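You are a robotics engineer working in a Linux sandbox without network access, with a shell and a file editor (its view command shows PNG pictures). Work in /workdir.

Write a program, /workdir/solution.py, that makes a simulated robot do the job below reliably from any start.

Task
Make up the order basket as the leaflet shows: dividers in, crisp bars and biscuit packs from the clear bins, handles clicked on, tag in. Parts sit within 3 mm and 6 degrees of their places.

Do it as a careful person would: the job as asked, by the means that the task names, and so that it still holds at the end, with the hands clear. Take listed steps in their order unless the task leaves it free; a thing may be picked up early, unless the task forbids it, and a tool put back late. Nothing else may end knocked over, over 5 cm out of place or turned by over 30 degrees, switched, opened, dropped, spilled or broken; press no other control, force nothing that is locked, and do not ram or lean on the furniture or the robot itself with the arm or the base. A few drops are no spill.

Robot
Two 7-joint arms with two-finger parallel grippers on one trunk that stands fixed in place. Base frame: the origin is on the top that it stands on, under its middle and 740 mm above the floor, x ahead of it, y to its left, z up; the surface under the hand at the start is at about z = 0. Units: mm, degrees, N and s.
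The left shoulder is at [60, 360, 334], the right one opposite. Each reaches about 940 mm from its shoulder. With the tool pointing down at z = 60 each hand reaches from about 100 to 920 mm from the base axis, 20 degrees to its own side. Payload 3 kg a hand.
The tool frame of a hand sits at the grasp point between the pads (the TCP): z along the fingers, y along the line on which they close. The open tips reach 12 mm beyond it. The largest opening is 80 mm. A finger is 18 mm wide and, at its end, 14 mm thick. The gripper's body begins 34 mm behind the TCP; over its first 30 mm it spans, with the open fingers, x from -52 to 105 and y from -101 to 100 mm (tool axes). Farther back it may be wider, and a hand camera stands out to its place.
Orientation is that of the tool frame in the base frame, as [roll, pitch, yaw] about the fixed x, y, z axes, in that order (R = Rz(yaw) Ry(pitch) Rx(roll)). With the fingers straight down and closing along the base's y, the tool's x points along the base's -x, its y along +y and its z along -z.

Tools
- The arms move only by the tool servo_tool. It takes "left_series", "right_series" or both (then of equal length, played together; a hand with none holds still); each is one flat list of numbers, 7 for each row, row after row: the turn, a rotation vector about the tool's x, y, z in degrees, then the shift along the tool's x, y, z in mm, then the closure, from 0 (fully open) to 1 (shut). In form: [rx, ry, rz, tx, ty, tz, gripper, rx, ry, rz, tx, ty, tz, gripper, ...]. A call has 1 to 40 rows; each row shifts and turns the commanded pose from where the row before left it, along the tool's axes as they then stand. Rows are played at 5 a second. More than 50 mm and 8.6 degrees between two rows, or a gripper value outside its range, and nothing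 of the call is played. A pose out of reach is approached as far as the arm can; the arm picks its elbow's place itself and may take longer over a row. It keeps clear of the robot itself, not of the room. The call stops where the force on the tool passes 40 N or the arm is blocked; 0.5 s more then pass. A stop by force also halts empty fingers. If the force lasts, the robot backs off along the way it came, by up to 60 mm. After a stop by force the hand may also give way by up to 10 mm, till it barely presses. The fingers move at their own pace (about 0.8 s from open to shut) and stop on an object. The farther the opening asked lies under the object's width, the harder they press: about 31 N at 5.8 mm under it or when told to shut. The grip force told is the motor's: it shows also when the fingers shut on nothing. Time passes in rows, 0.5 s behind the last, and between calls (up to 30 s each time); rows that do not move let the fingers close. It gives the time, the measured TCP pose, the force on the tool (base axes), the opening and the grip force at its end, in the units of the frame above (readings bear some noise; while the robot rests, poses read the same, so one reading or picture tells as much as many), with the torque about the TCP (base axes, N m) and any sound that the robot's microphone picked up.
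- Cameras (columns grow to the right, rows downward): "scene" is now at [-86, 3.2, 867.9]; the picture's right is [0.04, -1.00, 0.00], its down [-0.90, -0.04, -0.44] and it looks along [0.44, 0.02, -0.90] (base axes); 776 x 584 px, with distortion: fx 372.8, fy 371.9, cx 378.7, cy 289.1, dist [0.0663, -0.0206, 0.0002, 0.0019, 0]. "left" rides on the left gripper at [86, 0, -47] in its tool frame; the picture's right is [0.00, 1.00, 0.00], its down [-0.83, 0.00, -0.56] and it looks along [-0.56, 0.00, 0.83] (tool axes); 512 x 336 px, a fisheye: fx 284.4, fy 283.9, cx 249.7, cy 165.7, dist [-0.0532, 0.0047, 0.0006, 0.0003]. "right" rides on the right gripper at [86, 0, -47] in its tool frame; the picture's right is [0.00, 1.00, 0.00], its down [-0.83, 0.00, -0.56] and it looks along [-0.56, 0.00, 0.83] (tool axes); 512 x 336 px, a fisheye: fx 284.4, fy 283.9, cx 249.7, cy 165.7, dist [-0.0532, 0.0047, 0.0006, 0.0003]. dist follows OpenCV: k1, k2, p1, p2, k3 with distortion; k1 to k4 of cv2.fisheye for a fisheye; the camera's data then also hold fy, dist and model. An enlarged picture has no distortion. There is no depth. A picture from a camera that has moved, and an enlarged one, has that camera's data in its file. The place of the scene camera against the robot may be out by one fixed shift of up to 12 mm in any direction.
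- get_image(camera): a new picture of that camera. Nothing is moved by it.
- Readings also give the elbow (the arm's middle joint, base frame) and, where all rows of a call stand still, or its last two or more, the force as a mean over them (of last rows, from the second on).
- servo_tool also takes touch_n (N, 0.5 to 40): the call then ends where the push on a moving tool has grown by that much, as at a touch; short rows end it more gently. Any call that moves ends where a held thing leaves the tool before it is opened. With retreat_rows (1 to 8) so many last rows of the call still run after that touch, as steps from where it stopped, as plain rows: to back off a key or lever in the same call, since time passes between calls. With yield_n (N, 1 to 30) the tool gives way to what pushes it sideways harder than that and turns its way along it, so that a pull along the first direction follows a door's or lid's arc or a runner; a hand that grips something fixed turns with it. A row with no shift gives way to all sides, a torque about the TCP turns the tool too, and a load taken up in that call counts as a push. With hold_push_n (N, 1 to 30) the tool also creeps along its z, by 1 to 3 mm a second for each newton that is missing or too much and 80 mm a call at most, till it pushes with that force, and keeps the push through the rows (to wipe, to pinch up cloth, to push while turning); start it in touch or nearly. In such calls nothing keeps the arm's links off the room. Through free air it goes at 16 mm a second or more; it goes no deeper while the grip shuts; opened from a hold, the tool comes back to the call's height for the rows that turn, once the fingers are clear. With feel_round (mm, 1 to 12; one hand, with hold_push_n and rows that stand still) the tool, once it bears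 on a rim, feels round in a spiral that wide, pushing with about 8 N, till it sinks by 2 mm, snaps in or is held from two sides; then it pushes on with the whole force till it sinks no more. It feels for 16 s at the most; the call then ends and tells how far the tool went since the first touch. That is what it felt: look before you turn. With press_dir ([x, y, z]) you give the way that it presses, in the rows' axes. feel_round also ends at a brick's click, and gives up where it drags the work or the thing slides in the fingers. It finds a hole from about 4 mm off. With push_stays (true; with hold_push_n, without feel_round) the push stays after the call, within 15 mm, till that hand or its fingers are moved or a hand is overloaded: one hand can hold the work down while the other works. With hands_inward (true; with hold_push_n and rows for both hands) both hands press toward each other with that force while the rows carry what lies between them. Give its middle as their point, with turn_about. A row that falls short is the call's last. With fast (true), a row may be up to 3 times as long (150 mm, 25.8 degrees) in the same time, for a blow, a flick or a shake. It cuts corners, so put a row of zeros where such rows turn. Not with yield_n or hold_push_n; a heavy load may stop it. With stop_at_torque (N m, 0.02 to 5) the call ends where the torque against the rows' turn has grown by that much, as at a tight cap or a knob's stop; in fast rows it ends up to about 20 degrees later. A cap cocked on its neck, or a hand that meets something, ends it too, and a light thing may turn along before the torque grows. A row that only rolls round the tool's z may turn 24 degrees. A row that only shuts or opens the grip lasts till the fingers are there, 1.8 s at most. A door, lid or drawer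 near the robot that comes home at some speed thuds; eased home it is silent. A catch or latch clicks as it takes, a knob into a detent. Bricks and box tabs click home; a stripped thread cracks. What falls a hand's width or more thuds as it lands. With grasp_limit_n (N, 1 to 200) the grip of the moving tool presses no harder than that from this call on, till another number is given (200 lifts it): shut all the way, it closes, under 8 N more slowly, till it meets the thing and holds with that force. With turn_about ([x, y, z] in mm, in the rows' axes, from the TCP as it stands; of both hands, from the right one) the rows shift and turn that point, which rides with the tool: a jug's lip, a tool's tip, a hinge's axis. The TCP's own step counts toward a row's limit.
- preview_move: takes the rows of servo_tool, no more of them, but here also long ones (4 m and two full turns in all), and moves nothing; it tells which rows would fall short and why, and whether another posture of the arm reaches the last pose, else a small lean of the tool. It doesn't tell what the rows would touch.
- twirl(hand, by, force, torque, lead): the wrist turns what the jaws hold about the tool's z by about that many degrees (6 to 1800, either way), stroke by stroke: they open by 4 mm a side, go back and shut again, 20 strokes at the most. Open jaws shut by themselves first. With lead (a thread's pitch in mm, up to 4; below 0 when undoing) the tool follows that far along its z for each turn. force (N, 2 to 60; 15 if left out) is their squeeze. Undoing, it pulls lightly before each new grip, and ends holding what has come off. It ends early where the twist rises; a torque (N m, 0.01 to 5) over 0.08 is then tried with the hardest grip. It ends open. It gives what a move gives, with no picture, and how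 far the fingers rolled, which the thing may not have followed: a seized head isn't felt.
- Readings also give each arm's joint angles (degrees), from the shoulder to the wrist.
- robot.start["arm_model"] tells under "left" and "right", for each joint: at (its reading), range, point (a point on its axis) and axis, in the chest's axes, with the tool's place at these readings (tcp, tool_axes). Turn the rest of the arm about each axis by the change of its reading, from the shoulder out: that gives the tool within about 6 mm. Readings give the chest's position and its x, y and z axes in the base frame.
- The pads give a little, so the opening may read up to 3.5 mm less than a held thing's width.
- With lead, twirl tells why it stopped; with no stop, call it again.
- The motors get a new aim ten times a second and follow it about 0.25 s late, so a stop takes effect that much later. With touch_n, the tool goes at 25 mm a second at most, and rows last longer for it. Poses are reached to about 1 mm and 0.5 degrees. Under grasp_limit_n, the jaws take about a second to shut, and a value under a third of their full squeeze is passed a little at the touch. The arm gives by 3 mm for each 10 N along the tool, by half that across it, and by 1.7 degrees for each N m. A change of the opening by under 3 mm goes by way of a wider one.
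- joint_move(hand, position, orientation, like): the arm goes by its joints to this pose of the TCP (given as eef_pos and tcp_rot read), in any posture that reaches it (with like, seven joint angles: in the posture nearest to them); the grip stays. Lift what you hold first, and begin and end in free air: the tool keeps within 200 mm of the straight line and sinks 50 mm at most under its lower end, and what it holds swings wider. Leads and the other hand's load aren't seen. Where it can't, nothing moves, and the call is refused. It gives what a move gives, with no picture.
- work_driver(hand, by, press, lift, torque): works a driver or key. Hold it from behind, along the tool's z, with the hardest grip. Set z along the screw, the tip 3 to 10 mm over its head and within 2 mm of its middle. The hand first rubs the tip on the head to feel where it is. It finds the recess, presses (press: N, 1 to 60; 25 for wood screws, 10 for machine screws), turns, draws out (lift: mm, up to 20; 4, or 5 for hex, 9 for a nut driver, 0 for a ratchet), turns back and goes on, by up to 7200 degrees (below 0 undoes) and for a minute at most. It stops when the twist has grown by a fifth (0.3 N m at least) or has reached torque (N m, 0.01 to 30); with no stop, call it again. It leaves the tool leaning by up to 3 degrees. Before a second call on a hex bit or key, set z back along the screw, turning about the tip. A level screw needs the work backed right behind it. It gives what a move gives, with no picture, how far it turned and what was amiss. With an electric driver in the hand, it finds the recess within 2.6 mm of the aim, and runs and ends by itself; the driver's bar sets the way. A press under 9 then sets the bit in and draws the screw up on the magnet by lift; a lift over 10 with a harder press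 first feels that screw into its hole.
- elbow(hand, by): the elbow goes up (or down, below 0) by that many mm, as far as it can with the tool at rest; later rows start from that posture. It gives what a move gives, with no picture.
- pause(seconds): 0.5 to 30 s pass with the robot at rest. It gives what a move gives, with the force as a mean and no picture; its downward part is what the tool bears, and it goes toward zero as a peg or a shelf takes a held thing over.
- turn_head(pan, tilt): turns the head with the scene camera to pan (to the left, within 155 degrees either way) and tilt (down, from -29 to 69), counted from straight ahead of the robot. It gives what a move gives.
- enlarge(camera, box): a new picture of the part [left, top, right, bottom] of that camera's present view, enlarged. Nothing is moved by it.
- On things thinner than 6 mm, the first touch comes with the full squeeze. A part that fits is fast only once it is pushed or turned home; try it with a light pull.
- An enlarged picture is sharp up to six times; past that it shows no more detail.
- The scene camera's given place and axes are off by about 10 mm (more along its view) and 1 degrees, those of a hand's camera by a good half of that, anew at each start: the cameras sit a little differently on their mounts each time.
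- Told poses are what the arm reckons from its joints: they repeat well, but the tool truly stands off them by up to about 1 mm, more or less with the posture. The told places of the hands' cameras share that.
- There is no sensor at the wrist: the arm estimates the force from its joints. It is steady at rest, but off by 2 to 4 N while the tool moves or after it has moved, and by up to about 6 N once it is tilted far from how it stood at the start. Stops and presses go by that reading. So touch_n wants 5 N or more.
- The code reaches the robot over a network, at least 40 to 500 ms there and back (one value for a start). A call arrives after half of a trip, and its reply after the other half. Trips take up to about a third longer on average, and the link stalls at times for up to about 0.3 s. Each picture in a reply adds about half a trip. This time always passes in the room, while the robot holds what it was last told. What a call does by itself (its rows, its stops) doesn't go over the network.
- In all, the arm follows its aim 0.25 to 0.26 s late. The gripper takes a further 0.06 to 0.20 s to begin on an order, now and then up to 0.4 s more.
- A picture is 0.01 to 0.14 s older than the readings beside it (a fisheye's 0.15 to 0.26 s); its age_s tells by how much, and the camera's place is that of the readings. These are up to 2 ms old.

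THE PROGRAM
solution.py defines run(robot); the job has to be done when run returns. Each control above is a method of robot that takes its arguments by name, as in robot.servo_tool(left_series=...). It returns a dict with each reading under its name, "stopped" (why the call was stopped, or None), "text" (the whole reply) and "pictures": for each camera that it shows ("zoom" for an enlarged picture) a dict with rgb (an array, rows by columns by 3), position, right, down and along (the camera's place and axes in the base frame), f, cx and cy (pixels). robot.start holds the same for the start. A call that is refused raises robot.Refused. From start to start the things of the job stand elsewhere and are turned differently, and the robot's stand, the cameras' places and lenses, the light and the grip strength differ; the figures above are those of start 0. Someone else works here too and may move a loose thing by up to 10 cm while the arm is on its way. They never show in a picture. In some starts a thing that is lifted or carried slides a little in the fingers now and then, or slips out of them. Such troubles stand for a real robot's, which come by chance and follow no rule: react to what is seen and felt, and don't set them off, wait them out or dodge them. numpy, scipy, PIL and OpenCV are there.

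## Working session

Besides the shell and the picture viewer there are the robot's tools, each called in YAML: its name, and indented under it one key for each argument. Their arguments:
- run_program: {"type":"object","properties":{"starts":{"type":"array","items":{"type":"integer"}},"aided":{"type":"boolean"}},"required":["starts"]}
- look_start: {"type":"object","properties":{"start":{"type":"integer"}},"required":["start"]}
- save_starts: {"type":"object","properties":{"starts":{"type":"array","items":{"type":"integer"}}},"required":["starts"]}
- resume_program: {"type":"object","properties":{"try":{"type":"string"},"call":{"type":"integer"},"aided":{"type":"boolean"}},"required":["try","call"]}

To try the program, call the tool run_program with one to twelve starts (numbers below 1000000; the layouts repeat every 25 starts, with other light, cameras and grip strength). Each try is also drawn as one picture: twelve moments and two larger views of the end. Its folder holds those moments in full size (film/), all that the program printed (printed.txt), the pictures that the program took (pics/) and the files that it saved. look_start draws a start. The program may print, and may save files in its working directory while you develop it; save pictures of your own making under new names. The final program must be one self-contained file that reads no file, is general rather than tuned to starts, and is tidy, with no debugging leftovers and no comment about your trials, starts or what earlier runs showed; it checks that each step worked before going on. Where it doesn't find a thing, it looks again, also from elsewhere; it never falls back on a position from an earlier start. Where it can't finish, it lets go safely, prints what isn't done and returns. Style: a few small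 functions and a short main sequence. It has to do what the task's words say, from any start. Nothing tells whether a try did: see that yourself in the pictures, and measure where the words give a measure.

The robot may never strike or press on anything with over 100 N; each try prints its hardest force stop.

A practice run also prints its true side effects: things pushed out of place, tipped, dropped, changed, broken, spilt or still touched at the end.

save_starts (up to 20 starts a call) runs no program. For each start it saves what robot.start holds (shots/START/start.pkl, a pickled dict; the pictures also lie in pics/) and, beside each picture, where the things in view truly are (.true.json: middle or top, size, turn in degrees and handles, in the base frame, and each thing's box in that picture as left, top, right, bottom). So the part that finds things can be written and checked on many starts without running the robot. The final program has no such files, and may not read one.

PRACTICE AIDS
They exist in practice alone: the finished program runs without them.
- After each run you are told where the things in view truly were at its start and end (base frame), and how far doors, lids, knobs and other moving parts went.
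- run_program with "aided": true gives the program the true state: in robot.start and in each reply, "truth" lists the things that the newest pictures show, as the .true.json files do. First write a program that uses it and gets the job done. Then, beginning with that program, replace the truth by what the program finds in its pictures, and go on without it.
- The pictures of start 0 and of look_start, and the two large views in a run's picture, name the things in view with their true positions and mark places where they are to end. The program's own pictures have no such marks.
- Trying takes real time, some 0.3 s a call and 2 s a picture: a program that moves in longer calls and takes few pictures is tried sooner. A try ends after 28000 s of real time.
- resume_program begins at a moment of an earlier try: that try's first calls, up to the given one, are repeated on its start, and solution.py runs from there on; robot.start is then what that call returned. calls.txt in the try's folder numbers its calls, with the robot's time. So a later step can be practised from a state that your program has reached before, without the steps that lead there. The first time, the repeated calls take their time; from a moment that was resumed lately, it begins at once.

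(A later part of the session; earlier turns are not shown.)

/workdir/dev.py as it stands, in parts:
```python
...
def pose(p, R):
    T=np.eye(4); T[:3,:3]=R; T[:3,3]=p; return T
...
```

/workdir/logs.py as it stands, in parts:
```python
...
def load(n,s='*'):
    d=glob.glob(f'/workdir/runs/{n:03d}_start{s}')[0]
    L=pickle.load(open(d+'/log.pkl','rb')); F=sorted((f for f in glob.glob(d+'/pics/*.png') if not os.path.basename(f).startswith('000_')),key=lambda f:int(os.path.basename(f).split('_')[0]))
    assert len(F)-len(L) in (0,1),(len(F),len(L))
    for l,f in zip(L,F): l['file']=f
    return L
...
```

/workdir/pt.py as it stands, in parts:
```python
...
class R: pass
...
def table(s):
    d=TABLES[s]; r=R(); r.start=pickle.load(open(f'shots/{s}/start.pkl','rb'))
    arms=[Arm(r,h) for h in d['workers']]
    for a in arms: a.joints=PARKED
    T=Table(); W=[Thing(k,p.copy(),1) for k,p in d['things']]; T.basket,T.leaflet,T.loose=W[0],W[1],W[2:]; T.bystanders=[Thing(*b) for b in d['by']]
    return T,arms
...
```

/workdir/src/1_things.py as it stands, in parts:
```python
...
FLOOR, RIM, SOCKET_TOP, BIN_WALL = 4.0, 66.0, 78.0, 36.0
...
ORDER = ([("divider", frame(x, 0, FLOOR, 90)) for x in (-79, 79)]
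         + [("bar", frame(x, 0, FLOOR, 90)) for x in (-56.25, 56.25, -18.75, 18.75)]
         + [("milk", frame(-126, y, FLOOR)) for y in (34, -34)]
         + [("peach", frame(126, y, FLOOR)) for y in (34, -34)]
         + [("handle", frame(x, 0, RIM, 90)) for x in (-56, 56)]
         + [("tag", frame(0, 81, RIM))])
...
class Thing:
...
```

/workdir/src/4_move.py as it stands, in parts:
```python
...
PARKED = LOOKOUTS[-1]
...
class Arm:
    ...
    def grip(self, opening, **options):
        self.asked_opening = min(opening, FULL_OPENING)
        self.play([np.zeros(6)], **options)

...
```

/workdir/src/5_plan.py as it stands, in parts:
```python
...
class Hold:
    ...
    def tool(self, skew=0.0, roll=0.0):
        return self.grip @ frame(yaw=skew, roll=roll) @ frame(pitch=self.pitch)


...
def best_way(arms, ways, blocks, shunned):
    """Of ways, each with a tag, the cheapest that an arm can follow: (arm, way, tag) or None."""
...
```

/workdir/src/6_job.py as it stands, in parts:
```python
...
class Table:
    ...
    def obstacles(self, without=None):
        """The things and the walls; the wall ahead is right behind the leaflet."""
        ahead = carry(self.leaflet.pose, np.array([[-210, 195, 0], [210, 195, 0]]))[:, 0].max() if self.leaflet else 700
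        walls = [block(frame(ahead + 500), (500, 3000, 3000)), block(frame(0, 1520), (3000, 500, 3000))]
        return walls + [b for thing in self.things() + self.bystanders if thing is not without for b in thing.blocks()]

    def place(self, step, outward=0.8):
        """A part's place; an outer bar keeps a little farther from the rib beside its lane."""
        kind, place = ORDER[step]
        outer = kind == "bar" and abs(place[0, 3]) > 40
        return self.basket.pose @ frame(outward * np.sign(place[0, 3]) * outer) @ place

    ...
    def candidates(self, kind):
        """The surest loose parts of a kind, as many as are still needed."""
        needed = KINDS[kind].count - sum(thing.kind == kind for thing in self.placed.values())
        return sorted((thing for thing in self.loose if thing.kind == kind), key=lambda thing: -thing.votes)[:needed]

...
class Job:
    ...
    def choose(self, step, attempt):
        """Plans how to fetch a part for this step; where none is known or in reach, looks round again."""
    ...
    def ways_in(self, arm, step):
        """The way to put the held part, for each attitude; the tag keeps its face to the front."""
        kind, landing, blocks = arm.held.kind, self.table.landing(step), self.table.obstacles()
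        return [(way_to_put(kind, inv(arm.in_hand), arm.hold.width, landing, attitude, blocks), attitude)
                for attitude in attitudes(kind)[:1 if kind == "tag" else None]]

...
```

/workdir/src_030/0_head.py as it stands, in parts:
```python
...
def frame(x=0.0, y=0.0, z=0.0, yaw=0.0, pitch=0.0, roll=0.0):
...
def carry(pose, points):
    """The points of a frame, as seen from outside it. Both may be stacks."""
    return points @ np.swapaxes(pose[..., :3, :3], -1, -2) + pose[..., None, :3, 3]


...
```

```bash
cd /workdir && cat > pt3.py <<'EOF'
from pt import *
def mkjob(s):
    T,arms=table(s); r=R(); r.start=pickle.load(open(f'shots/{s}/start.pkl','rb'))
    job=Job(r); job.table=T; job.workers=[a for a in job.arms if a.side in [b.side for b in arms]]
    for a in job.arms: a.joints=PARKED
    job.arm=job.workers[0]; job.log=[]
    job.confirm=lambda *a:None; job.views_of=lambda *a:iter([1]); job.take_stock=lambda v:None; job.comb=lambda *a:[]
    def draw(th,pl):
        job.log.append('ROOM%s%s'%(th.pose[:2,3].round(),(inv(th.pose)@pl)[:2,3].round())); th.pose=pl
    job.draw=draw
    return job
def fetch(job,step):
    T=job.table; kind=ORDER[step][0]; t0=time.time()
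    try: p=job.choose(step,0)
    except Trouble: th=T.candidates(kind)[0]; txt='%s NO PLAN %s'%(kind,th.pose[:2,3].round())
    else:
        th,h,flip=p.grasp[:3]; a=p.arm; a.held,a.hold,a.in_hand=th,h,inv(frame(yaw=flip)@h.tool()); job.arm=a
        T.loose.remove(th); f=best_way({a:0},job.ways_in(a,step),T.obstacles(),[]); T.loose.append(th); a.held=None
        if not f: txt='%s NO PUT'%kind
        else:
            fall=carry(f[1].low@a.in_hand,np.array([[41,0,0],[-41,0,0]]))[:,2].min()-FLOOR
            txt='%s%s %.0f'%(kind[0],a.side[0].upper(),p.cost)+(' (x%d p%d t%d f%.0f)'%(h.grip[0,3],h.pitch,f[2][1],fall) if kind=='bar' else '')
    T.loose.remove(th); T.placed[step]=Thing(kind,T.place(step)); log,job.log=job.log,[]
    return ' '.join(log+[txt])+(' [%.0fs]'%(time.time()-t0) if time.time()-t0>15 else '')
if __name__=='__main__':
  for s in map(int,sys.argv[1:]):
    job=mkjob(s); T0=time.time()
    print(s,'|'.join(fetch(job,k) for k in range(13)),'%.0fs'%(time.time()-T0),flush=True)
EOF
export OMP_NUM_THREADS=1; (timeout 560 python3 pt3.py 0 1 2 3 4 5 6 7 8 9 10 11 > o1.txt 2>&1 &  timeout 560 python3 pt3.py 12 13 14 15 16 17 18 19 20 21 22 23 > o2.txt 2>&1; wait); cat o1.txt o2.txt
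```

```text
0 dR 0|dR 0|bR 7 (x45 p0 t-24 f12)|bL 8 (x-45 p15 t-30 f6)|bL 3 (x-45 p15 t12 f0)|bL 5 (x-20 p15 t12 f-0)|mL 5|ROOM[95.  9.][-36.  26.] mR 9|pR 4|pR 8|hR 0|hL 1|tL 0 74s
1 dR 0|dR 0|bL 8 (x45 p0 t24 f12)|bL 7 (x-45 p15 t30 f6)|ROOM[297. 402.][-0. 14.] bL 4 (x-45 p15 t-12 f0) [44s]|ROOM[396. 626.][18. 26.] bL 3 (x20 p0 t-18 f-0) [15s]|mR 5|mR 8|pR 4|pL 5|hR 1|hL 1|tL 0 82s
2 dR 1|dL 1|bL 7 (x-45 p15 t-30 f6)|bL 7 (x-45 p15 t30 f6)|bL 4 (x20 p0 t18 f-0)|ROOM[269. 168.][ 0. 26.] bL 3 (x-45 p15 t-12 f0) [20s]|mR 6|ROOM[ 354. -467.][ 36. -26.] mR 6|pR 7|pR 10|hL 1|hR 3|tR 0 62s
3 dR 3|dR 2|bR 8 (x45 p0 t24 f12)|bR 9 (x45 p0 t-24 f10)|bR 4 (x-45 p30 t12 f2) [15s]|bR 6 (x20 p0 t30 f-0)|mR 6|mR 8|pR 6|pR 9|hR 3|hR 3|tR 1 64s
4 dR 0|dR 0|bR 7 (x-45 p15 t30 f6)|bR 7 (x45 p0 t24 f12)|bR 6 (x-45 p0 t12 f-0) [21s]|ROOM[331. 427.][ 0. 14.] bL 3 (x-45 p15 t12 f0) [32s]|mL 4|mL 6|pR 5|pR 7|hR 0|hL 1|tR 3 84s
5 dR 0|dL 2|bL 7 (x-45 p15 t-30 f6)|bR 8 (x45 p0 t-24 f12)|bR 4 (x-45 p0 t-12 f-0)|ROOM[308. 170.][  0. -26.] bR 2 (x45 p0 t-18 f-0) [17s]|mL 7|ROOM[ 252. -384.][36. 26.] mR 9 [34s]|pL 7|pR 8|hR 0|hL 1|tR 2 85s
12 dR 0|dL 2|bL 7 (x-45 p15 t30 f6)|bR 9 (x45 p0 t24 f12)|ROOM[326. 352.][ 0. 14.] bR 2 (x-45 p0 t18 f-0) [21s]|ROOM[323. 163.][-18. -26.] bR 4 (x20 p0 t12 f-0) [18s]|mR 4|mL 6|pR 7|ROOM[ 134. -547.][-0. 26.] pR 10 [29s]|hR 0|hR 1|tR 0 106s
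13 dR 3|dR 4|bR 13 (x45 p15 t30 f26) [19s]|bR 14 (x45 p30 t-30 f20) [20s]|bR 6 (x-45 p30 t12 f2) [17s]|ROOM[ 324. -124.][ -0. -26.] bR 5 (x0 p0 t30 f2) [24s]|mR 7|mR 8|pR 8|pR 11|hR 4|hR 4|tR 5 95s
14 dR 1|dL 1|bL 7 (x-45 p30 t30 f4)|bL 8 (x45 p0 t24 f10)|ROOM[255. 105.][ 0. 14.] bL 3 (x-45 p15 t-12 f0) [19s]|bL 5 (x-45 p0 t-18 f-0)|mR 7|mR 6|pR 8|ROOM[ 178. -483.][36. 26.] pR 13 [23s]|hR 1|hR 3|tR 0 77s
15 dR 3|dR 1|bR 13 (x-45 p30 t-18 f16) [18s]|bR 8 (x45 p0 t-24 f12)|bR 4 (x20 p0 t30 f-0)|ROOM[ 274. -261.][  0. -26.] bR 4 (x-45 p15 t12 f0) [24s]|mR 9|ROOM[ 293. -807.][36. 26.] mR 13|pR 4|pR 5|hR 3|hR 1|tR 2 80s
16 dR 3|dR 4|bR 13 (x-45 p30 t-18 f16) [35s]|bR 13 (x-45 p15 t-30 f6) [17s]|bR 5 (x20 p0 t-30 f-0)|ROOM[  37. -164.][-18.  26.] bR 13 (x0 p0 t24 f-0) [69s]|mR 6|mR 9|pR 10|pR 11 [18s]|hR 3|hR 4|tR 5 158s
```

run_program:
  starts: [500,501,505,511,512,513,514,515,516,517,522,523]
  aided: true

```text
start 500: the program ran to its end; ended at 1452 s after 597 calls; force stops 0; side effects: none; picture: runs/031_start500/film.png
truly, at the start (base frame, mm): small order basket middle [317.0, 69.0, 39.0], turned -89.0 degrees; basket divider middle [468.0, 197.0, 46.0], turned -82.0 degrees; basket divider middle [505.0, -71.0, 46.0], turned -82.0 degrees; pick-up tag middle [486.0, 63.0, 34.0], turned -82.0 degrees; crisp bar middle [334.0, 496.0, 18.0], turned -87.0 degrees; crisp bar middle [335.0, 439.0, 18.0], turned -90.0 degrees; crisp bar middle [336.0, 382.0, 18.0], turned -88.0 degrees; crisp bar middle [132.0, 185.0, 14.0], turned 161.0 degrees; milk biscuit pack middle [93.0, 8.0, 15.0], turned 176.0 degrees; milk biscuit pack middle [309.0, -261.0, 19.0], turned -92.0 degrees; peach biscuit pack middle [219.0, -345.0, 19.0],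 turned -92.0 degrees; peach biscuit pack middle [619.0, -248.0, 15.0], turned -60.0 degrees; clip-on handle middle [465.0, 430.0, 53.0], turned 5.0 degrees; clip-on handle middle [450.0, -266.0, 53.0], turned -4.0 degrees; leaflet middle [660.0, 52.0, 133.0], turned -89.0 degrees; divider holder middle [486.0, 63.0, 10.0], turned -82.0 degrees
truly, at the end (base frame, mm): small order basket middle [311.0, 71.0, 39.0], turned -89.0 degrees; basket divider middle [309.0, 149.0, 42.0], turned -179.0 degrees; basket divider middle [313.0, -8.0, 42.0], turned -179.0 degrees; pick-up tag middle [392.0, 72.0, 92.0], turned -89.0 degrees; crisp bar middle [311.0, 51.0, 18.0], turned 91.0 degrees; crisp bar middle [312.0, 89.0, 18.0], turned 91.0 degrees; crisp bar middle [313.0, 12.0, 18.0], turned -89.0 degrees; crisp bar middle [309.0, 127.0, 18.0], turned -89.0 degrees; milk biscuit pack middle [341.0, 198.0, 19.0], turned -180.0 degrees; milk biscuit pack middle [275.0, 196.0, 19.0], turned -179.0 degrees; peach biscuit pack middle [280.0, -56.0, 19.0], turned 2.0 degrees; peach biscuit pack middle [348.0, -54.0, 19.0], turned 2.0 degrees; clip-on handle middle [312.0, 15.0, 111.0], turned 91.0 degrees; clip-on handle middle [310.0, 127.0, 111.0], turned -89.0 degrees
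Step 10: the peach is not where it was
Step 10: no peach was found within reach
The basket is made up.
Step score OK 2.9 mm 1 deg | d:1.1/0.5 b:1.0/2.9/1.5/1.3 m:1.7/0.4 p:0.8/0.7 h:0.1/0.1 t:0.5

start 501: the program ran to its end; ended at 1328 s after 613 calls; force stops 0; side effects: none; picture: runs/031_start501/film.png
truly, at the start (base frame, mm): small order basket middle [278.0, 114.0, 39.0], turned -90.0 degrees; basket divider middle [479.0, 251.0, 46.0], turned -86.0 degrees; basket divider middle [497.0, -18.0, 46.0], turned -86.0 degrees; pick-up tag middle [488.0, 116.0, 34.0], turned -86.0 degrees; crisp bar middle [395.0, 625.0, 14.0], turned -177.0 degrees; crisp bar middle [284.0, 500.0, 18.0], turned 105.0 degrees; crisp bar middle [586.0, 353.0, 14.0], turned -14.0 degrees; crisp bar middle [297.0, 402.0, 18.0], turned -92.0 degrees; milk biscuit pack middle [136.0, -6.0, 15.0], turned 90.0 degrees; milk biscuit pack middle [361.0, -189.0, 19.0], turned -93.0 degrees; peach biscuit pack middle [99.0, -198.0, 15.0], turned 16.0 degrees; peach biscuit pack middle [633.0, -299.0, 15.0], turned -92.0 degrees; clip-on handle middle [476.0, 460.0, 53.0], turned -1.0 degrees; clip-on handle middle [457.0, -255.0, 53.0], turned -2.0 degrees; leaflet middle [656.0, 38.0, 133.0], turned -94.0 degrees; left handle holder middle [476.0, 460.0, 10.0], turned -91.0 degrees
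truly, at the end (base frame, mm): small order basket middle [275.0, 115.0, 39.0], turned -90.0 degrees; basket divider middle [275.0, 36.0, 42.0], turned -180.0 degrees; basket divider middle [275.0, 193.0, 42.0], turned 180.0 degrees; pick-up tag middle [358.0, 115.0, 92.0], turned -90.0 degrees; crisp bar middle [275.0, 97.0, 18.0], turned 89.0 degrees; crisp bar middle [276.0, 58.0, 18.0], turned -90.0 degrees; crisp bar middle [274.0, 172.0, 18.0], turned 91.0 degrees; crisp bar middle [275.0, 134.0, 18.0], turned -90.0 degrees; milk biscuit pack middle [308.0, 240.0, 19.0], turned 1.0 degrees; milk biscuit pack middle [240.0, 241.0, 19.0], turned 179.0 degrees; peach biscuit pack middle [242.0, -12.0, 19.0], turned 1.0 degrees; peach biscuit pack middle [309.0, -10.0, 19.0], turned 179.0 degrees; clip-on handle middle [275.0, 59.0, 111.0], turned 90.0 degrees; clip-on handle middle [275.0, 171.0, 111.0], turned -90.0 degrees
Step 10: no peach was found within reach
Step 10: the move was refused: it found no way there; nothing moved
Step 10: the move was refused: it found no way there; nothing moved
Step 10: the move was refused: it found no way there; nothing moved
Step 10: the move was refused: it found no way there; nothing moved
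The basket is made up.
Step score OK 1.8 mm 4 deg | d:1.0/0.2 b:1.4/1.1/0.3/0.8 m:1.5/1.2 p:1.0/1.3 h:0.2/0.2 t:1.8

start 505: the program ran to its end; ended at 1122 s after 529 calls; force stops 0; side effects: none; picture: runs/031_start505/film.png
truly, at the start (base frame, mm): small order basket middle [322.0, -108.0, 39.0], turned -91.0 degrees; basket divider middle [472.0, 49.0, 46.0], turned -90.0 degrees; basket divider middle [471.0, -221.0, 46.0], turned -90.0 degrees; pick-up tag middle [472.0, -86.0, 34.0], turned -90.0 degrees; crisp bar middle [313.0, 339.0, 18.0], turned -90.0 degrees; crisp bar middle [125.0, 124.0, 14.0], turned -6.0 degrees; crisp bar middle [309.0, 226.0, 18.0], turned -90.0 degrees; crisp bar middle [308.0, 169.0, 18.0], turned -94.0 degrees; milk biscuit pack middle [255.0, -385.0, 19.0], turned -172.0 degrees; milk biscuit pack middle [346.0, -388.0, 19.0], turned -1.0 degrees; peach biscuit pack middle [173.0, -144.0, 15.0], turned -164.0 degrees; peach biscuit pack middle [285.0, -563.0, 15.0], turned 5.0 degrees; clip-on handle middle [489.0, 268.0, 53.0], turned 29.0 degrees; clip-on handle middle [487.0, -446.0, 53.0], turned -30.0 degrees; left handle holder middle [489.0, 268.0, 10.0], turned -61.0 degrees; leaflet middle [626.0, -96.0, 133.0], turned -95.0 degrees
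truly, at the end (base frame, mm): small order basket middle [313.0, -109.0, 39.0], turned -91.0 degrees; basket divider middle [314.0, -31.0, 42.0], turned -1.0 degrees; basket divider middle [311.0, -188.0, 42.0], turned 0.0 degrees; pick-up tag middle [393.0, -111.0, 92.0], turned -91.0 degrees; crisp bar middle [314.0, -91.0, 18.0], turned 90.0 degrees; crisp bar middle [311.0, -166.0, 18.0], turned -90.0 degrees; crisp bar middle [313.0, -52.0, 18.0], turned 91.0 degrees; crisp bar middle [313.0, -126.0, 18.0], turned 89.0 degrees; milk biscuit pack middle [279.0, 18.0, 19.0], turned 178.0 degrees; milk biscuit pack middle [347.0, 16.0, 19.0], turned 179.0 degrees; peach biscuit pack middle [277.0, -235.0, 19.0], turned -1.0 degrees; peach biscuit pack middle [345.0, -235.0, 19.0], turned 179.0 degrees; clip-on handle middle [313.0, -53.0, 111.0], turned 89.0 degrees; clip-on handle middle [312.0, -165.0, 111.0], turned 89.0 degrees
Step 8: the move was refused: it found no way there; nothing moved
The basket is made up.
Step score OK 1.9 mm 3 deg | d:0.9/0.4 b:1.0/1.0/1.2/1.9 m:1.8/1.9 p:0.7/0.6 h:0.6/0.2 t:0.9

start 511: the program ran to its end; ended at 991 s after 527 calls; force stops 0; side effects: none; picture: runs/031_start511/film.png
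truly, at the start (base frame, mm): small order basket middle [323.0, -288.0, 39.0], turned -94.0 degrees; basket divider middle [492.0, -155.0, 46.0], turned -90.0 degrees; basket divider middle [490.0, -425.0, 46.0], turned -90.0 degrees; pick-up tag middle [491.0, -290.0, 34.0], turned -90.0 degrees; crisp bar middle [207.0, 144.0, 18.0], turned -75.0 degrees; crisp bar middle [220.0, 89.0, 18.0], turned -78.0 degrees; crisp bar middle [233.0, 34.0, 18.0], turned -75.0 degrees; crisp bar middle [587.0, 60.0, 14.0], turned -158.0 degrees; milk biscuit pack middle [632.0, -578.0, 15.0], turned -123.0 degrees; milk biscuit pack middle [292.0, -648.0, 19.0], turned 166.0 degrees; peach biscuit pack middle [189.0, -581.0, 15.0], turned 122.0 degrees; peach biscuit pack middle [375.0, -700.0, 19.0], turned -87.0 degrees; clip-on handle middle [416.0, 103.0, 53.0], turned 15.0 degrees; clip-on handle middle [477.0, -644.0, 53.0], turned 1.0 degrees; divider holder middle [491.0, -290.0, 10.0], turned -90.0 degrees; right handle holder middle [477.0, -644.0, 10.0], turned -89.0 degrees
truly, at the end (base frame, mm): small order basket middle [325.0, -289.0, 39.0], turned -94.0 degrees; basket divider middle [330.0, -211.0, 42.0], turned 176.0 degrees; basket divider middle [319.0, -368.0, 42.0], turned 176.0 degrees; pick-up tag middle [406.0, -295.0, 92.0], turned -94.0 degrees; crisp bar middle [322.0, -308.0, 18.0], turned -94.0 degrees; crisp bar middle [326.0, -270.0, 18.0], turned 86.0 degrees; crisp bar middle [328.0, -234.0, 18.0], turned -93.0 degrees; crisp bar middle [321.0, -345.0, 18.0], turned -93.0 degrees; milk biscuit pack middle [298.0, -162.0, 19.0], turned 176.0 degrees; milk biscuit pack middle [366.0, -166.0, 19.0], turned 177.0 degrees; peach biscuit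 pack middle [350.0, -416.0, 19.0], turned 175.0 degrees; peach biscuit pack middle [282.0, -412.0, 19.0], turned -4.0 degrees; clip-on handle middle [328.0, -233.0, 111.0], turned -94.0 degrees; clip-on handle middle [321.0, -345.0, 111.0], turned 86.0 degrees
Step 8: the fingers missed the milk
The basket is made up.
Step score OK 1.8 mm 1 deg | d:0.8/0.4 b:1.3/0.2/0.3/1.5 m:1.4/1.8 p:1.1/0.5 h:0.6/0.1 t:0.6

start 512: the program ran to its end; ended at 1065 s after 515 calls; force stops 0; side effects: none; picture: runs/031_start512/film.png
truly, at the start (base frame, mm): small order basket middle [330.0, -87.0, 39.0], turned -87.0 degrees; basket divider middle [479.0, 53.0, 46.0], turned -89.0 degrees; basket divider middle [484.0, -217.0, 46.0], turned -89.0 degrees; pick-up tag middle [482.0, -82.0, 34.0], turned -89.0 degrees; crisp bar middle [325.0, 352.0, 18.0], turned -86.0 degrees; crisp bar middle [327.0, 295.0, 18.0], turned -89.0 degrees; crisp bar middle [120.0, 127.0, 14.0], turned -22.0 degrees; crisp bar middle [322.0, 164.0, 18.0], turned 96.0 degrees; milk biscuit pack middle [364.0, -592.0, 15.0], turned -128.0 degrees; milk biscuit pack middle [109.0, -125.0, 15.0], turned 23.0 degrees; peach biscuit pack middle [361.0, -435.0, 19.0], turned -88.0 degrees; clip-on handle middle [486.0, 260.0, 53.0], turned 18.0 degrees; clip-on handle middle [484.0, -475.0, 53.0], turned -15.0 degrees; left handle holder middle [486.0, 260.0, 10.0], turned -72.0 degrees; leaflet middle [640.0, -110.0, 133.0], turned -96.0 degrees; low crisp bar bin middle [327.0, 267.0, 18.0], turned -88.0 degrees
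truly, at the end (base frame, mm): small order basket middle [327.0, -86.0, 39.0], turned -87.0 degrees; basket divider middle [322.0, -7.0, 42.0], turned 3.0 degrees; basket divider middle [331.0, -165.0, 42.0], turned 3.0 degrees; pick-up tag middle [407.0, -82.0, 92.0], turned -87.0 degrees; crisp bar middle [327.0, -68.0, 18.0], turned -87.0 degrees; crisp bar middle [323.0, -30.0, 18.0], turned 92.0 degrees; crisp bar middle [330.0, -142.0, 18.0], turned 92.0 degrees; crisp bar middle [328.0, -104.0, 18.0], turned -86.0 degrees; milk biscuit pack middle [355.0, 42.0, 19.0], turned -177.0 degrees; milk biscuit pack middle [285.0, 38.0, 19.0], turned 3.0 degrees; peach biscuit pack middle [300.0, -212.0, 19.0], turned -176.0 degrees; peach biscuit pack middle [367.0, -210.0, 19.0], turned 3.0 degrees; clip-on handle middle [324.0, -30.0, 111.0], turned 93.0 degrees; clip-on handle middle [330.0, -142.0, 111.0], turned -87.0 degrees
The basket is made up.
Step score OK 1.7 mm 1 deg | d:0.7/0.1 b:0.9/0.2/1.3/0.8 m:1.0/1.2 p:0.5/1.7 h:0.2/0.2 t:0.8

start 513: the program ran to its end; ended at 1079 s after 542 calls; force stops 0; side effects: none; picture: runs/031_start513/film.png
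truly, at the start (base frame, mm): small order basket middle [269.0, -394.0, 39.0], turned -107.0 degrees; basket divider middle [471.0, -264.0, 46.0], turned -87.0 degrees; basket divider middle [486.0, -534.0, 46.0], turned -87.0 degrees; pick-up tag middle [479.0, -399.0, 34.0], turned -87.0 degrees; crisp bar middle [320.0, 47.0, 18.0], turned -87.0 degrees; crisp bar middle [321.0, -10.0, 18.0], turned -90.0 degrees; crisp bar middle [115.0, -52.0, 14.0], turned -30.0 degrees; crisp bar middle [323.0, -124.0, 18.0], turned -91.0 degrees; milk biscuit pack middle [326.0, -662.0, 19.0], turned -128.0 degrees; milk biscuit pack middle [538.0, -751.0, 15.0], turned 136.0 degrees; peach biscuit pack middle [338.0, -854.0, 15.0], turned 60.0 degrees; peach biscuit pack middle [74.0, -619.0, 15.0], turned -21.0 degrees; clip-on handle middle [521.0, -25.0, 53.0], turned 7.0 degrees; clip-on handle middle [451.0, -727.0, 53.0], turned 1.0 degrees; left handle holder middle [521.0, -25.0, 10.0], turned -83.0 degrees; low crisp bar bin middle [322.0, -39.0, 18.0], turned -89.0 degrees
truly, at the end (base frame, mm): small order basket middle [276.0, -388.0, 39.0], turned -107.0 degrees; basket divider middle [300.0, -312.0, 42.0], turned 162.0 degrees; basket divider middle [253.0, -464.0, 42.0], turned -17.0 degrees; pick-up tag middle [353.0, -412.0, 92.0], turned -108.0 degrees; crisp bar middle [260.0, -442.0, 18.0], turned -108.0 degrees; crisp bar middle [293.0, -333.0, 18.0], turned 74.0 degrees; crisp bar middle [281.0, -370.0, 18.0], turned -108.0 degrees; crisp bar middle [270.0, -405.0, 18.0], turned 72.0 degrees; milk biscuit pack middle [280.0, -258.0, 19.0], turned -17.0 degrees; milk biscuit pack middle [346.0, -276.0, 19.0], turned 163.0 degrees; peach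 biscuit pack middle [206.0, -498.0, 19.0], turned 162.0 degrees; peach biscuit pack middle [272.0, -518.0, 19.0], turned -18.0 degrees; clip-on handle middle [259.0, -441.0, 111.0], turned -108.0 degrees; clip-on handle middle [293.0, -334.0, 111.0], turned 73.0 degrees; decimal point tile middle [249.0, 811.0, 43.0], turned -90.0 degrees; number one tile middle [249.0, 877.0, 43.0], turned -90.0 degrees
Step 6: the bar stays askew
Step 10: the arm was stopped: out of reach
The basket is made up.
Step score OK 1.6 mm 1 deg | d:0.7/0.8 b:1.2/0.8/0.6/0.9 m:1.6/1.1 p:0.9/0.2 h:0.5/0.5 t:0.4

start 514: the program ran to its end; ended at 1110 s after 521 calls; force stops 0; side effects: none; picture: runs/031_start514/film.png
truly, at the start (base frame, mm): small order basket middle [320.0, -195.0, 39.0], turned -90.0 degrees; basket divider middle [451.0, -44.0, 46.0], turned -90.0 degrees; basket divider middle [453.0, -314.0, 46.0], turned -90.0 degrees; pick-up tag middle [452.0, -179.0, 34.0], turned -90.0 degrees; crisp bar middle [397.0, 161.0, 14.0], turned 16.0 degrees; crisp bar middle [262.0, 217.0, 18.0], turned -94.0 degrees; crisp bar middle [182.0, -140.0, 14.0], turned -7.0 degrees; crisp bar middle [255.0, 103.0, 18.0], turned -95.0 degrees; milk biscuit pack middle [530.0, -427.0, 15.0], turned -179.0 degrees; milk biscuit pack middle [348.0, -479.0, 19.0], turned 120.0 degrees; peach biscuit pack middle [177.0, -485.0, 15.0], turned 129.0 degrees; peach biscuit pack middle [357.0, -563.0, 19.0], turned -93.0 degrees; clip-on handle middle [520.0, 179.0, 53.0], turned -21.0 degrees; clip-on handle middle [463.0, -548.0, 53.0], turned 2.0 degrees; leaflet middle [668.0, -209.0, 133.0], turned -90.0 degrees; right handle holder middle [463.0, -548.0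, 10.0], turned -88.0 degrees
truly, at the end (base frame, mm): small order basket middle [317.0, -196.0, 39.0], turned -90.0 degrees; basket divider middle [318.0, -116.0, 42.0], turned 0.0 degrees; basket divider middle [318.0, -274.0, 42.0], turned 0.0 degrees; pick-up tag middle [399.0, -196.0, 92.0], turned -90.0 degrees; crisp bar middle [317.0, -252.0, 18.0], turned 90.0 degrees; crisp bar middle [317.0, -139.0, 18.0], turned 89.0 degrees; crisp bar middle [318.0, -176.0, 18.0], turned 89.0 degrees; crisp bar middle [317.0, -213.0, 18.0], turned 90.0 degrees; milk biscuit pack middle [281.0, -71.0, 19.0], turned -179.0 degrees; milk biscuit pack middle [352.0, -69.0, 19.0], turned 180.0 degrees; peach biscuit pack middle [282.0, -321.0, 19.0], turned -1.0 degrees; peach biscuit pack middle [352.0, -322.0, 19.0], turned 0.0 degrees; clip-on handle middle [317.0, -140.0, 111.0], turned 90.0 degrees; clip-on handle middle [317.0, -252.0, 111.0], turned 90.0 degrees
Step 8: the fingers missed the milk
The basket is made up.
Step score OK 2.4 mm 3 deg | d:1.3/1.3 b:0.8/0.3/1.5/1.8 m:1.3/2.4 p:0.8/1.6 h:0.2/0.2 t:0.8

start 515: the program ran to its end; ended at 912 s after 460 calls; force stops 0; side effects: none; picture: runs/031_start515/film.png
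truly, at the start (base frame, mm): small order basket middle [270.0, -545.0, 39.0], turned -90.0 degrees; basket divider middle [420.0, -418.0, 46.0], turned -82.0 degrees; basket divider middle [457.0, -686.0, 46.0], turned -82.0 degrees; pick-up tag middle [438.0, -552.0, 34.0], turned -82.0 degrees; crisp bar middle [292.0, -92.0, 18.0], turned -94.0 degrees; crisp bar middle [286.0, -149.0, 18.0], turned -97.0 degrees; crisp bar middle [372.0, -39.0, 14.0], turned -94.0 degrees; crisp bar middle [274.0, -262.0, 18.0], turned -98.0 degrees; milk biscuit pack middle [292.0, -807.0, 19.0], turned 87.0 degrees; milk biscuit pack middle [-2.0, -626.0, 15.0], turned -85.0 degrees; peach biscuit pack middle [309.0, -1010.0, 15.0], turned 59.0 degrees; peach biscuit pack middle [305.0, -902.0, 19.0], turned -88.0 degrees; clip-on handle middle [454.0, -186.0, 53.0], turned -10.0 degrees; clip-on handle middle [504.0, -889.0, 53.0], turned 29.0 degrees; low biscuit pack bin middle [260.0, -860.0, 18.0], turned -90.0 degrees; name board middle [425.0, 135.0, 44.0], turned -90.0 degrees
truly, at the end (base frame, mm): small order basket middle [268.0, -545.0, 39.0], turned -90.0 degrees; basket divider middle [268.0, -624.0, 42.0], turned -180.0 degrees; basket divider middle [268.0, -467.0, 42.0], turned 0.0 degrees; pick-up tag middle [347.0, -545.0, 92.0], turned -90.0 degrees; crisp bar middle [268.0, -602.0, 18.0], turned 88.0 degrees; crisp bar middle [266.0, -488.0, 18.0], turned -90.0 degrees; crisp bar middle [268.0, -528.0, 18.0], turned 89.0 degrees; crisp bar middle [268.0, -565.0, 18.0], turned -90.0 degrees; milk biscuit pack middle [223.0, -427.0, 19.0], turned -177.0 degrees; milk biscuit pack middle [303.0, -418.0, 19.0], turned 0.0 degrees; peach biscuit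 pack middle [301.0, -671.0, 19.0], turned -1.0 degrees; peach biscuit pack middle [233.0, -672.0, 19.0], turned -180.0 degrees; clip-on handle middle [268.0, -489.0, 111.0], turned -90.0 degrees; clip-on handle middle [268.0, -601.0, 111.0], turned 90.0 degrees; number one tile middle [199.0, 727.0, 43.0], turned -90.0 degrees; decimal point tile middle [199.0, 661.0, 43.0], turned -90.0 degrees
Step 8: the hand finds no way to the milk
Step 8: the hand finds no way to the milk
Step 8: the hand finds no way to the milk
Step 8: the hand finds no way to the milk
Step 8: the hand finds no way to the milk
Step 8: the hand finds no way to the milk
Not done: milk
Step score BAD 13.5 mm 3 deg | d:1.0/0.2 b:2.0/0.8/1.8/1.3 m:1.5/13.5 p:0.8/1.3 h:0.2/0.2 t:1.8

start 516: the program ran to its end; ended at 882 s after 222 calls; force stops 0; side effects: none; picture: runs/031_start516/film.png
truly, at the start (base frame, mm): small order basket middle [279.0, -339.0, 39.0], turned -92.0 degrees; basket divider middle [471.0, -213.0, 46.0], turned -100.0 degrees; basket divider middle [424.0, -478.0, 46.0], turned -100.0 degrees; pick-up tag middle [448.0, -345.0, 34.0], turned -100.0 degrees; crisp bar middle [350.0, 152.0, 14.0], turned 80.0 degrees; crisp bar middle [265.0, 29.0, 18.0], turned -91.0 degrees; crisp bar middle [265.0, -28.0, 18.0], turned -88.0 degrees; crisp bar middle [37.0, -164.0, 14.0], turned 13.0 degrees; milk biscuit pack middle [64.0, -692.0, 15.0], turned 132.0 degrees; milk biscuit pack middle [288.0, -661.0, 19.0], turned -57.0 degrees; peach biscuit pack middle [5.0, -510.0, 15.0], turned -101.0 degrees; peach biscuit pack middle [256.0, -768.0, 19.0], turned -80.0 degrees; clip-on handle middle [494.0, -8.0, 53.0], turned -30.0 degrees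; clip-on handle middle [467.0, -712.0, 53.0], turned -27.0 degrees; left handle holder middle [494.0, -8.0, 10.0], turned -120.0 degrees; leaflet middle [624.0, -345.0, 133.0], turned -90.0 degrees
truly, at the end (base frame, mm): small order basket middle [274.0, -339.0, 39.0], turned -93.0 degrees; basket divider middle [271.0, -418.0, 42.0], turned -2.0 degrees; basket divider middle [278.0, -260.0, 42.0], turned 177.0 degrees; pick-up tag middle [448.0, -345.0, 34.0], turned -100.0 degrees; crisp bar middle [277.0, -281.0, 18.0], turned -93.0 degrees; crisp bar middle [271.0, -394.0, 18.0], turned 87.0 degrees; crisp bar middle [273.0, -321.0, 18.0], turned 87.0 degrees; crisp bar middle [37.0, -164.0, 14.0], turned 13.0 degrees; milk biscuit pack middle [64.0, -692.0, 15.0], turned 132.0 degrees; milk biscuit pack middle [288.0, -661.0, 19.0], turned -57.0 degrees; peach biscuit pack middle [5.0, -510.0, 15.0], turned -101.0 degrees; peach biscuit pack middle [256.0, -768.0, 19.0], turned -80.0 degrees; clip-on handle middle [494.0, -8.0, 53.0], turned -30.0 degrees; clip-on handle middle [467.0, -712.0, 53.0], turned -27.0 degrees; decimal point tile middle [199.0, 861.0, 43.0], turned -90.0 degrees; number one tile middle [199.0, 927.0, 43.0], turned -90.0 degrees
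Step 3: there is no room for the hand
Step 3: the move was refused: it found no way there; nothing moved
Step 6: the bar cannot be looked at
Step 6: the bar cannot be looked at
Step 6: the bar cannot be looked at
Step 6: the bar cannot be looked at
Step 6: the bar cannot be looked at
Step 6: the bar cannot be looked at
Step 6: the bar cannot be looked at
Step 6: the bar cannot be looked at
Step 6: the bar cannot be looked at
Step 6: the bar cannot be looked at
Not done: bar, milk, milk, peach, peach, handle, handle, tag
Step score BAD 451.5 mm 81 deg | d:0.5/0.4 b:1.7/1.2/2.1/36.5 m:447.4/451.5 p:301.0/234.5 h:355.3/377.0 t:109.6

start 517: the program ran to its end; ended at 1125 s after 522 calls; force stops 0; side effects: none; picture: runs/031_start517/film.png
truly, at the start (base frame, mm): small order basket middle [325.0, -373.0, 39.0], turned -91.0 degrees; basket divider middle [499.0, -277.0, 46.0], turned -94.0 degrees; basket divider middle [478.0, -547.0, 46.0], turned -94.0 degrees; pick-up tag middle [488.0, -412.0, 34.0], turned -94.0 degrees; crisp bar middle [305.0, 76.0, 18.0], turned -93.0 degrees; crisp bar middle [300.0, 19.0, 18.0], turned -96.0 degrees; crisp bar middle [294.0, -38.0, 18.0], turned -94.0 degrees; crisp bar middle [289.0, -94.0, 18.0], turned -97.0 degrees; milk biscuit pack middle [348.0, -732.0, 19.0], turned -28.0 degrees; milk biscuit pack middle [56.0, -672.0, 15.0], turned 82.0 degrees; peach biscuit pack middle [301.0, -887.0, 15.0], turned 8.0 degrees; peach biscuit pack middle [133.0, -515.0, 15.0], turned -158.0 degrees; clip-on handle middle [490.0, -63.0, 53.0], turned -5.0 degrees; clip-on handle middle [513.0, -767.0, 53.0], turned 13.0 degrees; left handle holder middle [490.0, -63.0, 10.0], turned -95.0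 degrees; low biscuit pack bin middle [310.0, -710.0, 18.0], turned -90.0 degrees
truly, at the end (base frame, mm): small order basket middle [327.0, -371.0, 39.0], turned -91.0 degrees; basket divider middle [329.0, -292.0, 42.0], turned 179.0 degrees; basket divider middle [326.0, -450.0, 42.0], turned 178.0 degrees; pick-up tag middle [408.0, -372.0, 92.0], turned -92.0 degrees; crisp bar middle [328.0, -313.0, 18.0], turned 89.0 degrees; crisp bar middle [326.0, -429.0, 18.0], turned -91.0 degrees; crisp bar middle [328.0, -352.0, 18.0], turned 87.0 degrees; crisp bar middle [327.0, -389.0, 18.0], turned 88.0 degrees; milk biscuit pack middle [363.0, -246.0, 19.0], turned -1.0 degrees; milk biscuit pack middle [295.0, -243.0, 19.0], turned 178.0 degrees; peach biscuit pack middle [357.0, -497.0, 19.0], turned 179.0 degrees; peach biscuit pack middle [289.0, -496.0, 19.0], turned 177.0 degrees; clip-on handle middle [325.0, -427.0, 111.0], turned -92.0 degrees; clip-on handle middle [328.0, -315.0, 111.0], turned -92.0 degrees; decimal point tile middle [249.0, 811.0, 43.0], turned -90.0 degrees; number one tile middle [249.0, 877.0, 43.0], turned -90.0 degrees
Step 7: the milk is not where it was
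Step 7: no milk was found within reach
Step 9: the arm was stopped: out of reach
Step 10: the hand finds no way to the peach
The basket is made up.
Step score OK 1.8 mm 2 deg | d:0.6/0.6 b:1.7/1.8/0.8/0.8 m:0.5/1.4 p:1.5/1.5 h:0.0/0.8 t:0.5

start 522: the program ran to its end; ended at 1058 s after 501 calls; force stops 0; side effects: none; picture: runs/031_start522/film.png
truly, at the start (base frame, mm): small order basket middle [321.0, 101.0, 39.0], turned -91.0 degrees; basket divider middle [454.0, 259.0, 46.0], turned -89.0 degrees; basket divider middle [458.0, -11.0, 46.0], turned -89.0 degrees; pick-up tag middle [456.0, 124.0, 34.0], turned -89.0 degrees; crisp bar middle [372.0, 642.0, 14.0], turned -105.0 degrees; crisp bar middle [288.0, 466.0, 18.0], turned -94.0 degrees; crisp bar middle [285.0, 409.0, 18.0], turned -91.0 degrees; crisp bar middle [441.0, 417.0, 14.0], turned -24.0 degrees; milk biscuit pack middle [110.0, -103.0, 15.0], turned 11.0 degrees; milk biscuit pack middle [304.0, -219.0, 19.0], turned -94.0 degrees; peach biscuit pack middle [155.0, -224.0, 15.0], turned 4.0 degrees; peach biscuit pack middle [310.0, -336.0, 15.0], turned -82.0 degrees; clip-on handle middle [520.0, 348.0, 53.0], turned 0.0 degrees; clip-on handle middle [478.0, -227.0, 53.0], turned -19.0 degrees; leaflet middle [674.0, 105.0, 133.0], turned -90.0 degrees; divider holder middle [456.0, 124.0, 10.0], turned -89.0 degrees
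truly, at the end (base frame, mm): small order basket middle [316.0, 103.0, 39.0], turned -91.0 degrees; basket divider middle [315.0, 24.0, 42.0], turned 179.0 degrees; basket divider middle [318.0, 182.0, 42.0], turned 179.0 degrees; pick-up tag middle [397.0, 101.0, 92.0], turned -91.0 degrees; crisp bar middle [316.0, 122.0, 18.0], turned -90.0 degrees; crisp bar middle [316.0, 83.0, 18.0], turned -90.0 degrees; crisp bar middle [315.0, 45.0, 18.0], turned -91.0 degrees; crisp bar middle [316.0, 160.0, 18.0], turned 89.0 degrees; milk biscuit pack middle [285.0, 229.0, 19.0], turned 180.0 degrees; milk biscuit pack middle [354.0, 228.0, 19.0], turned 0.0 degrees; peach biscuit pack middle [347.0, -24.0, 19.0], turned -1.0 degrees; peach biscuit pack middle [280.0, -22.0, 19.0], turned 178.0 degrees; clip-on handle middle [315.0, 47.0, 111.0], turned 89.0 degrees; clip-on handle middle [317.0, 159.0, 111.0], turned -91.0 degrees
The basket is made up.
Step score OK 1.7 mm 1 deg | d:0.5/0.4 b:1.4/1.7/0.5/1.2 m:1.6/0.8 p:0.8/0.5 h:0.1/0.0 t:0.4

start 523: the program ran to its end; ended at 1104 s after 577 calls; force stops 0; side effects: none; picture: runs/031_start523/film.png
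truly, at the start (base frame, mm): small order basket middle [325.0, -295.0, 39.0], turned -90.0 degrees; basket divider middle [462.0, -169.0, 46.0], turned -85.0 degrees; basket divider middle [487.0, -438.0, 46.0], turned -85.0 degrees; pick-up tag middle [474.0, -303.0, 34.0], turned -85.0 degrees; crisp bar middle [318.0, 139.0, 18.0], turned -86.0 degrees; crisp bar middle [332.0, 83.0, 18.0], turned 100.0 degrees; crisp bar middle [114.0, -135.0, 14.0], turned 4.0 degrees; crisp bar middle [592.0, 35.0, 14.0], turned 166.0 degrees; milk biscuit pack middle [93.0, -527.0, 15.0], turned -22.0 degrees; milk biscuit pack middle [355.0, -568.0, 19.0], turned -92.0 degrees; peach biscuit pack middle [293.0, -755.0, 15.0], turned 107.0 degrees; peach biscuit pack middle [295.0, -663.0, 19.0], turned -93.0 degrees; clip-on handle middle [446.0, 46.0, 53.0], turned 1.0 degrees; clip-on handle middle [485.0, -646.0, 53.0], turned 16.0 degrees; left handle holder middle [446.0, 46.0, 10.0], turned -89.0 degrees; leaflet middle [665.0, -288.0, 133.0], turned -88.0 degrees
truly, at the end (base frame, mm): small order basket middle [321.0, -292.0, 39.0], turned -89.0 degrees; basket divider middle [320.0, -214.0, 42.0], turned -179.0 degrees; basket divider middle [323.0, -371.0, 42.0], turned -178.0 degrees; pick-up tag middle [402.0, -290.0, 92.0], turned -89.0 degrees; crisp bar middle [320.0, -274.0, 18.0], turned -89.0 degrees; crisp bar middle [322.0, -348.0, 18.0], turned 92.0 degrees; crisp bar middle [322.0, -310.0, 18.0], turned -88.0 degrees; crisp bar middle [319.0, -236.0, 18.0], turned 92.0 degrees; milk biscuit pack middle [284.0, -166.0, 19.0], turned -177.0 degrees; milk biscuit pack middle [351.0, -165.0, 19.0], turned -179.0 degrees; peach biscuit pack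 middle [358.0, -415.0, 19.0], turned -180.0 degrees; peach biscuit pack middle [288.0, -418.0, 19.0], turned 1.0 degrees; clip-on handle middle [320.0, -236.0, 111.0], turned -89.0 degrees; clip-on handle middle [322.0, -348.0, 111.0], turned 91.0 degrees
The basket is made up.
Step score OK 2.4 mm 2 deg | d:1.1/0.5 b:1.0/0.2/1.1/0.9 m:1.7/0.9 p:2.4/1.5 h:0.0/0.1 t:0.4
```

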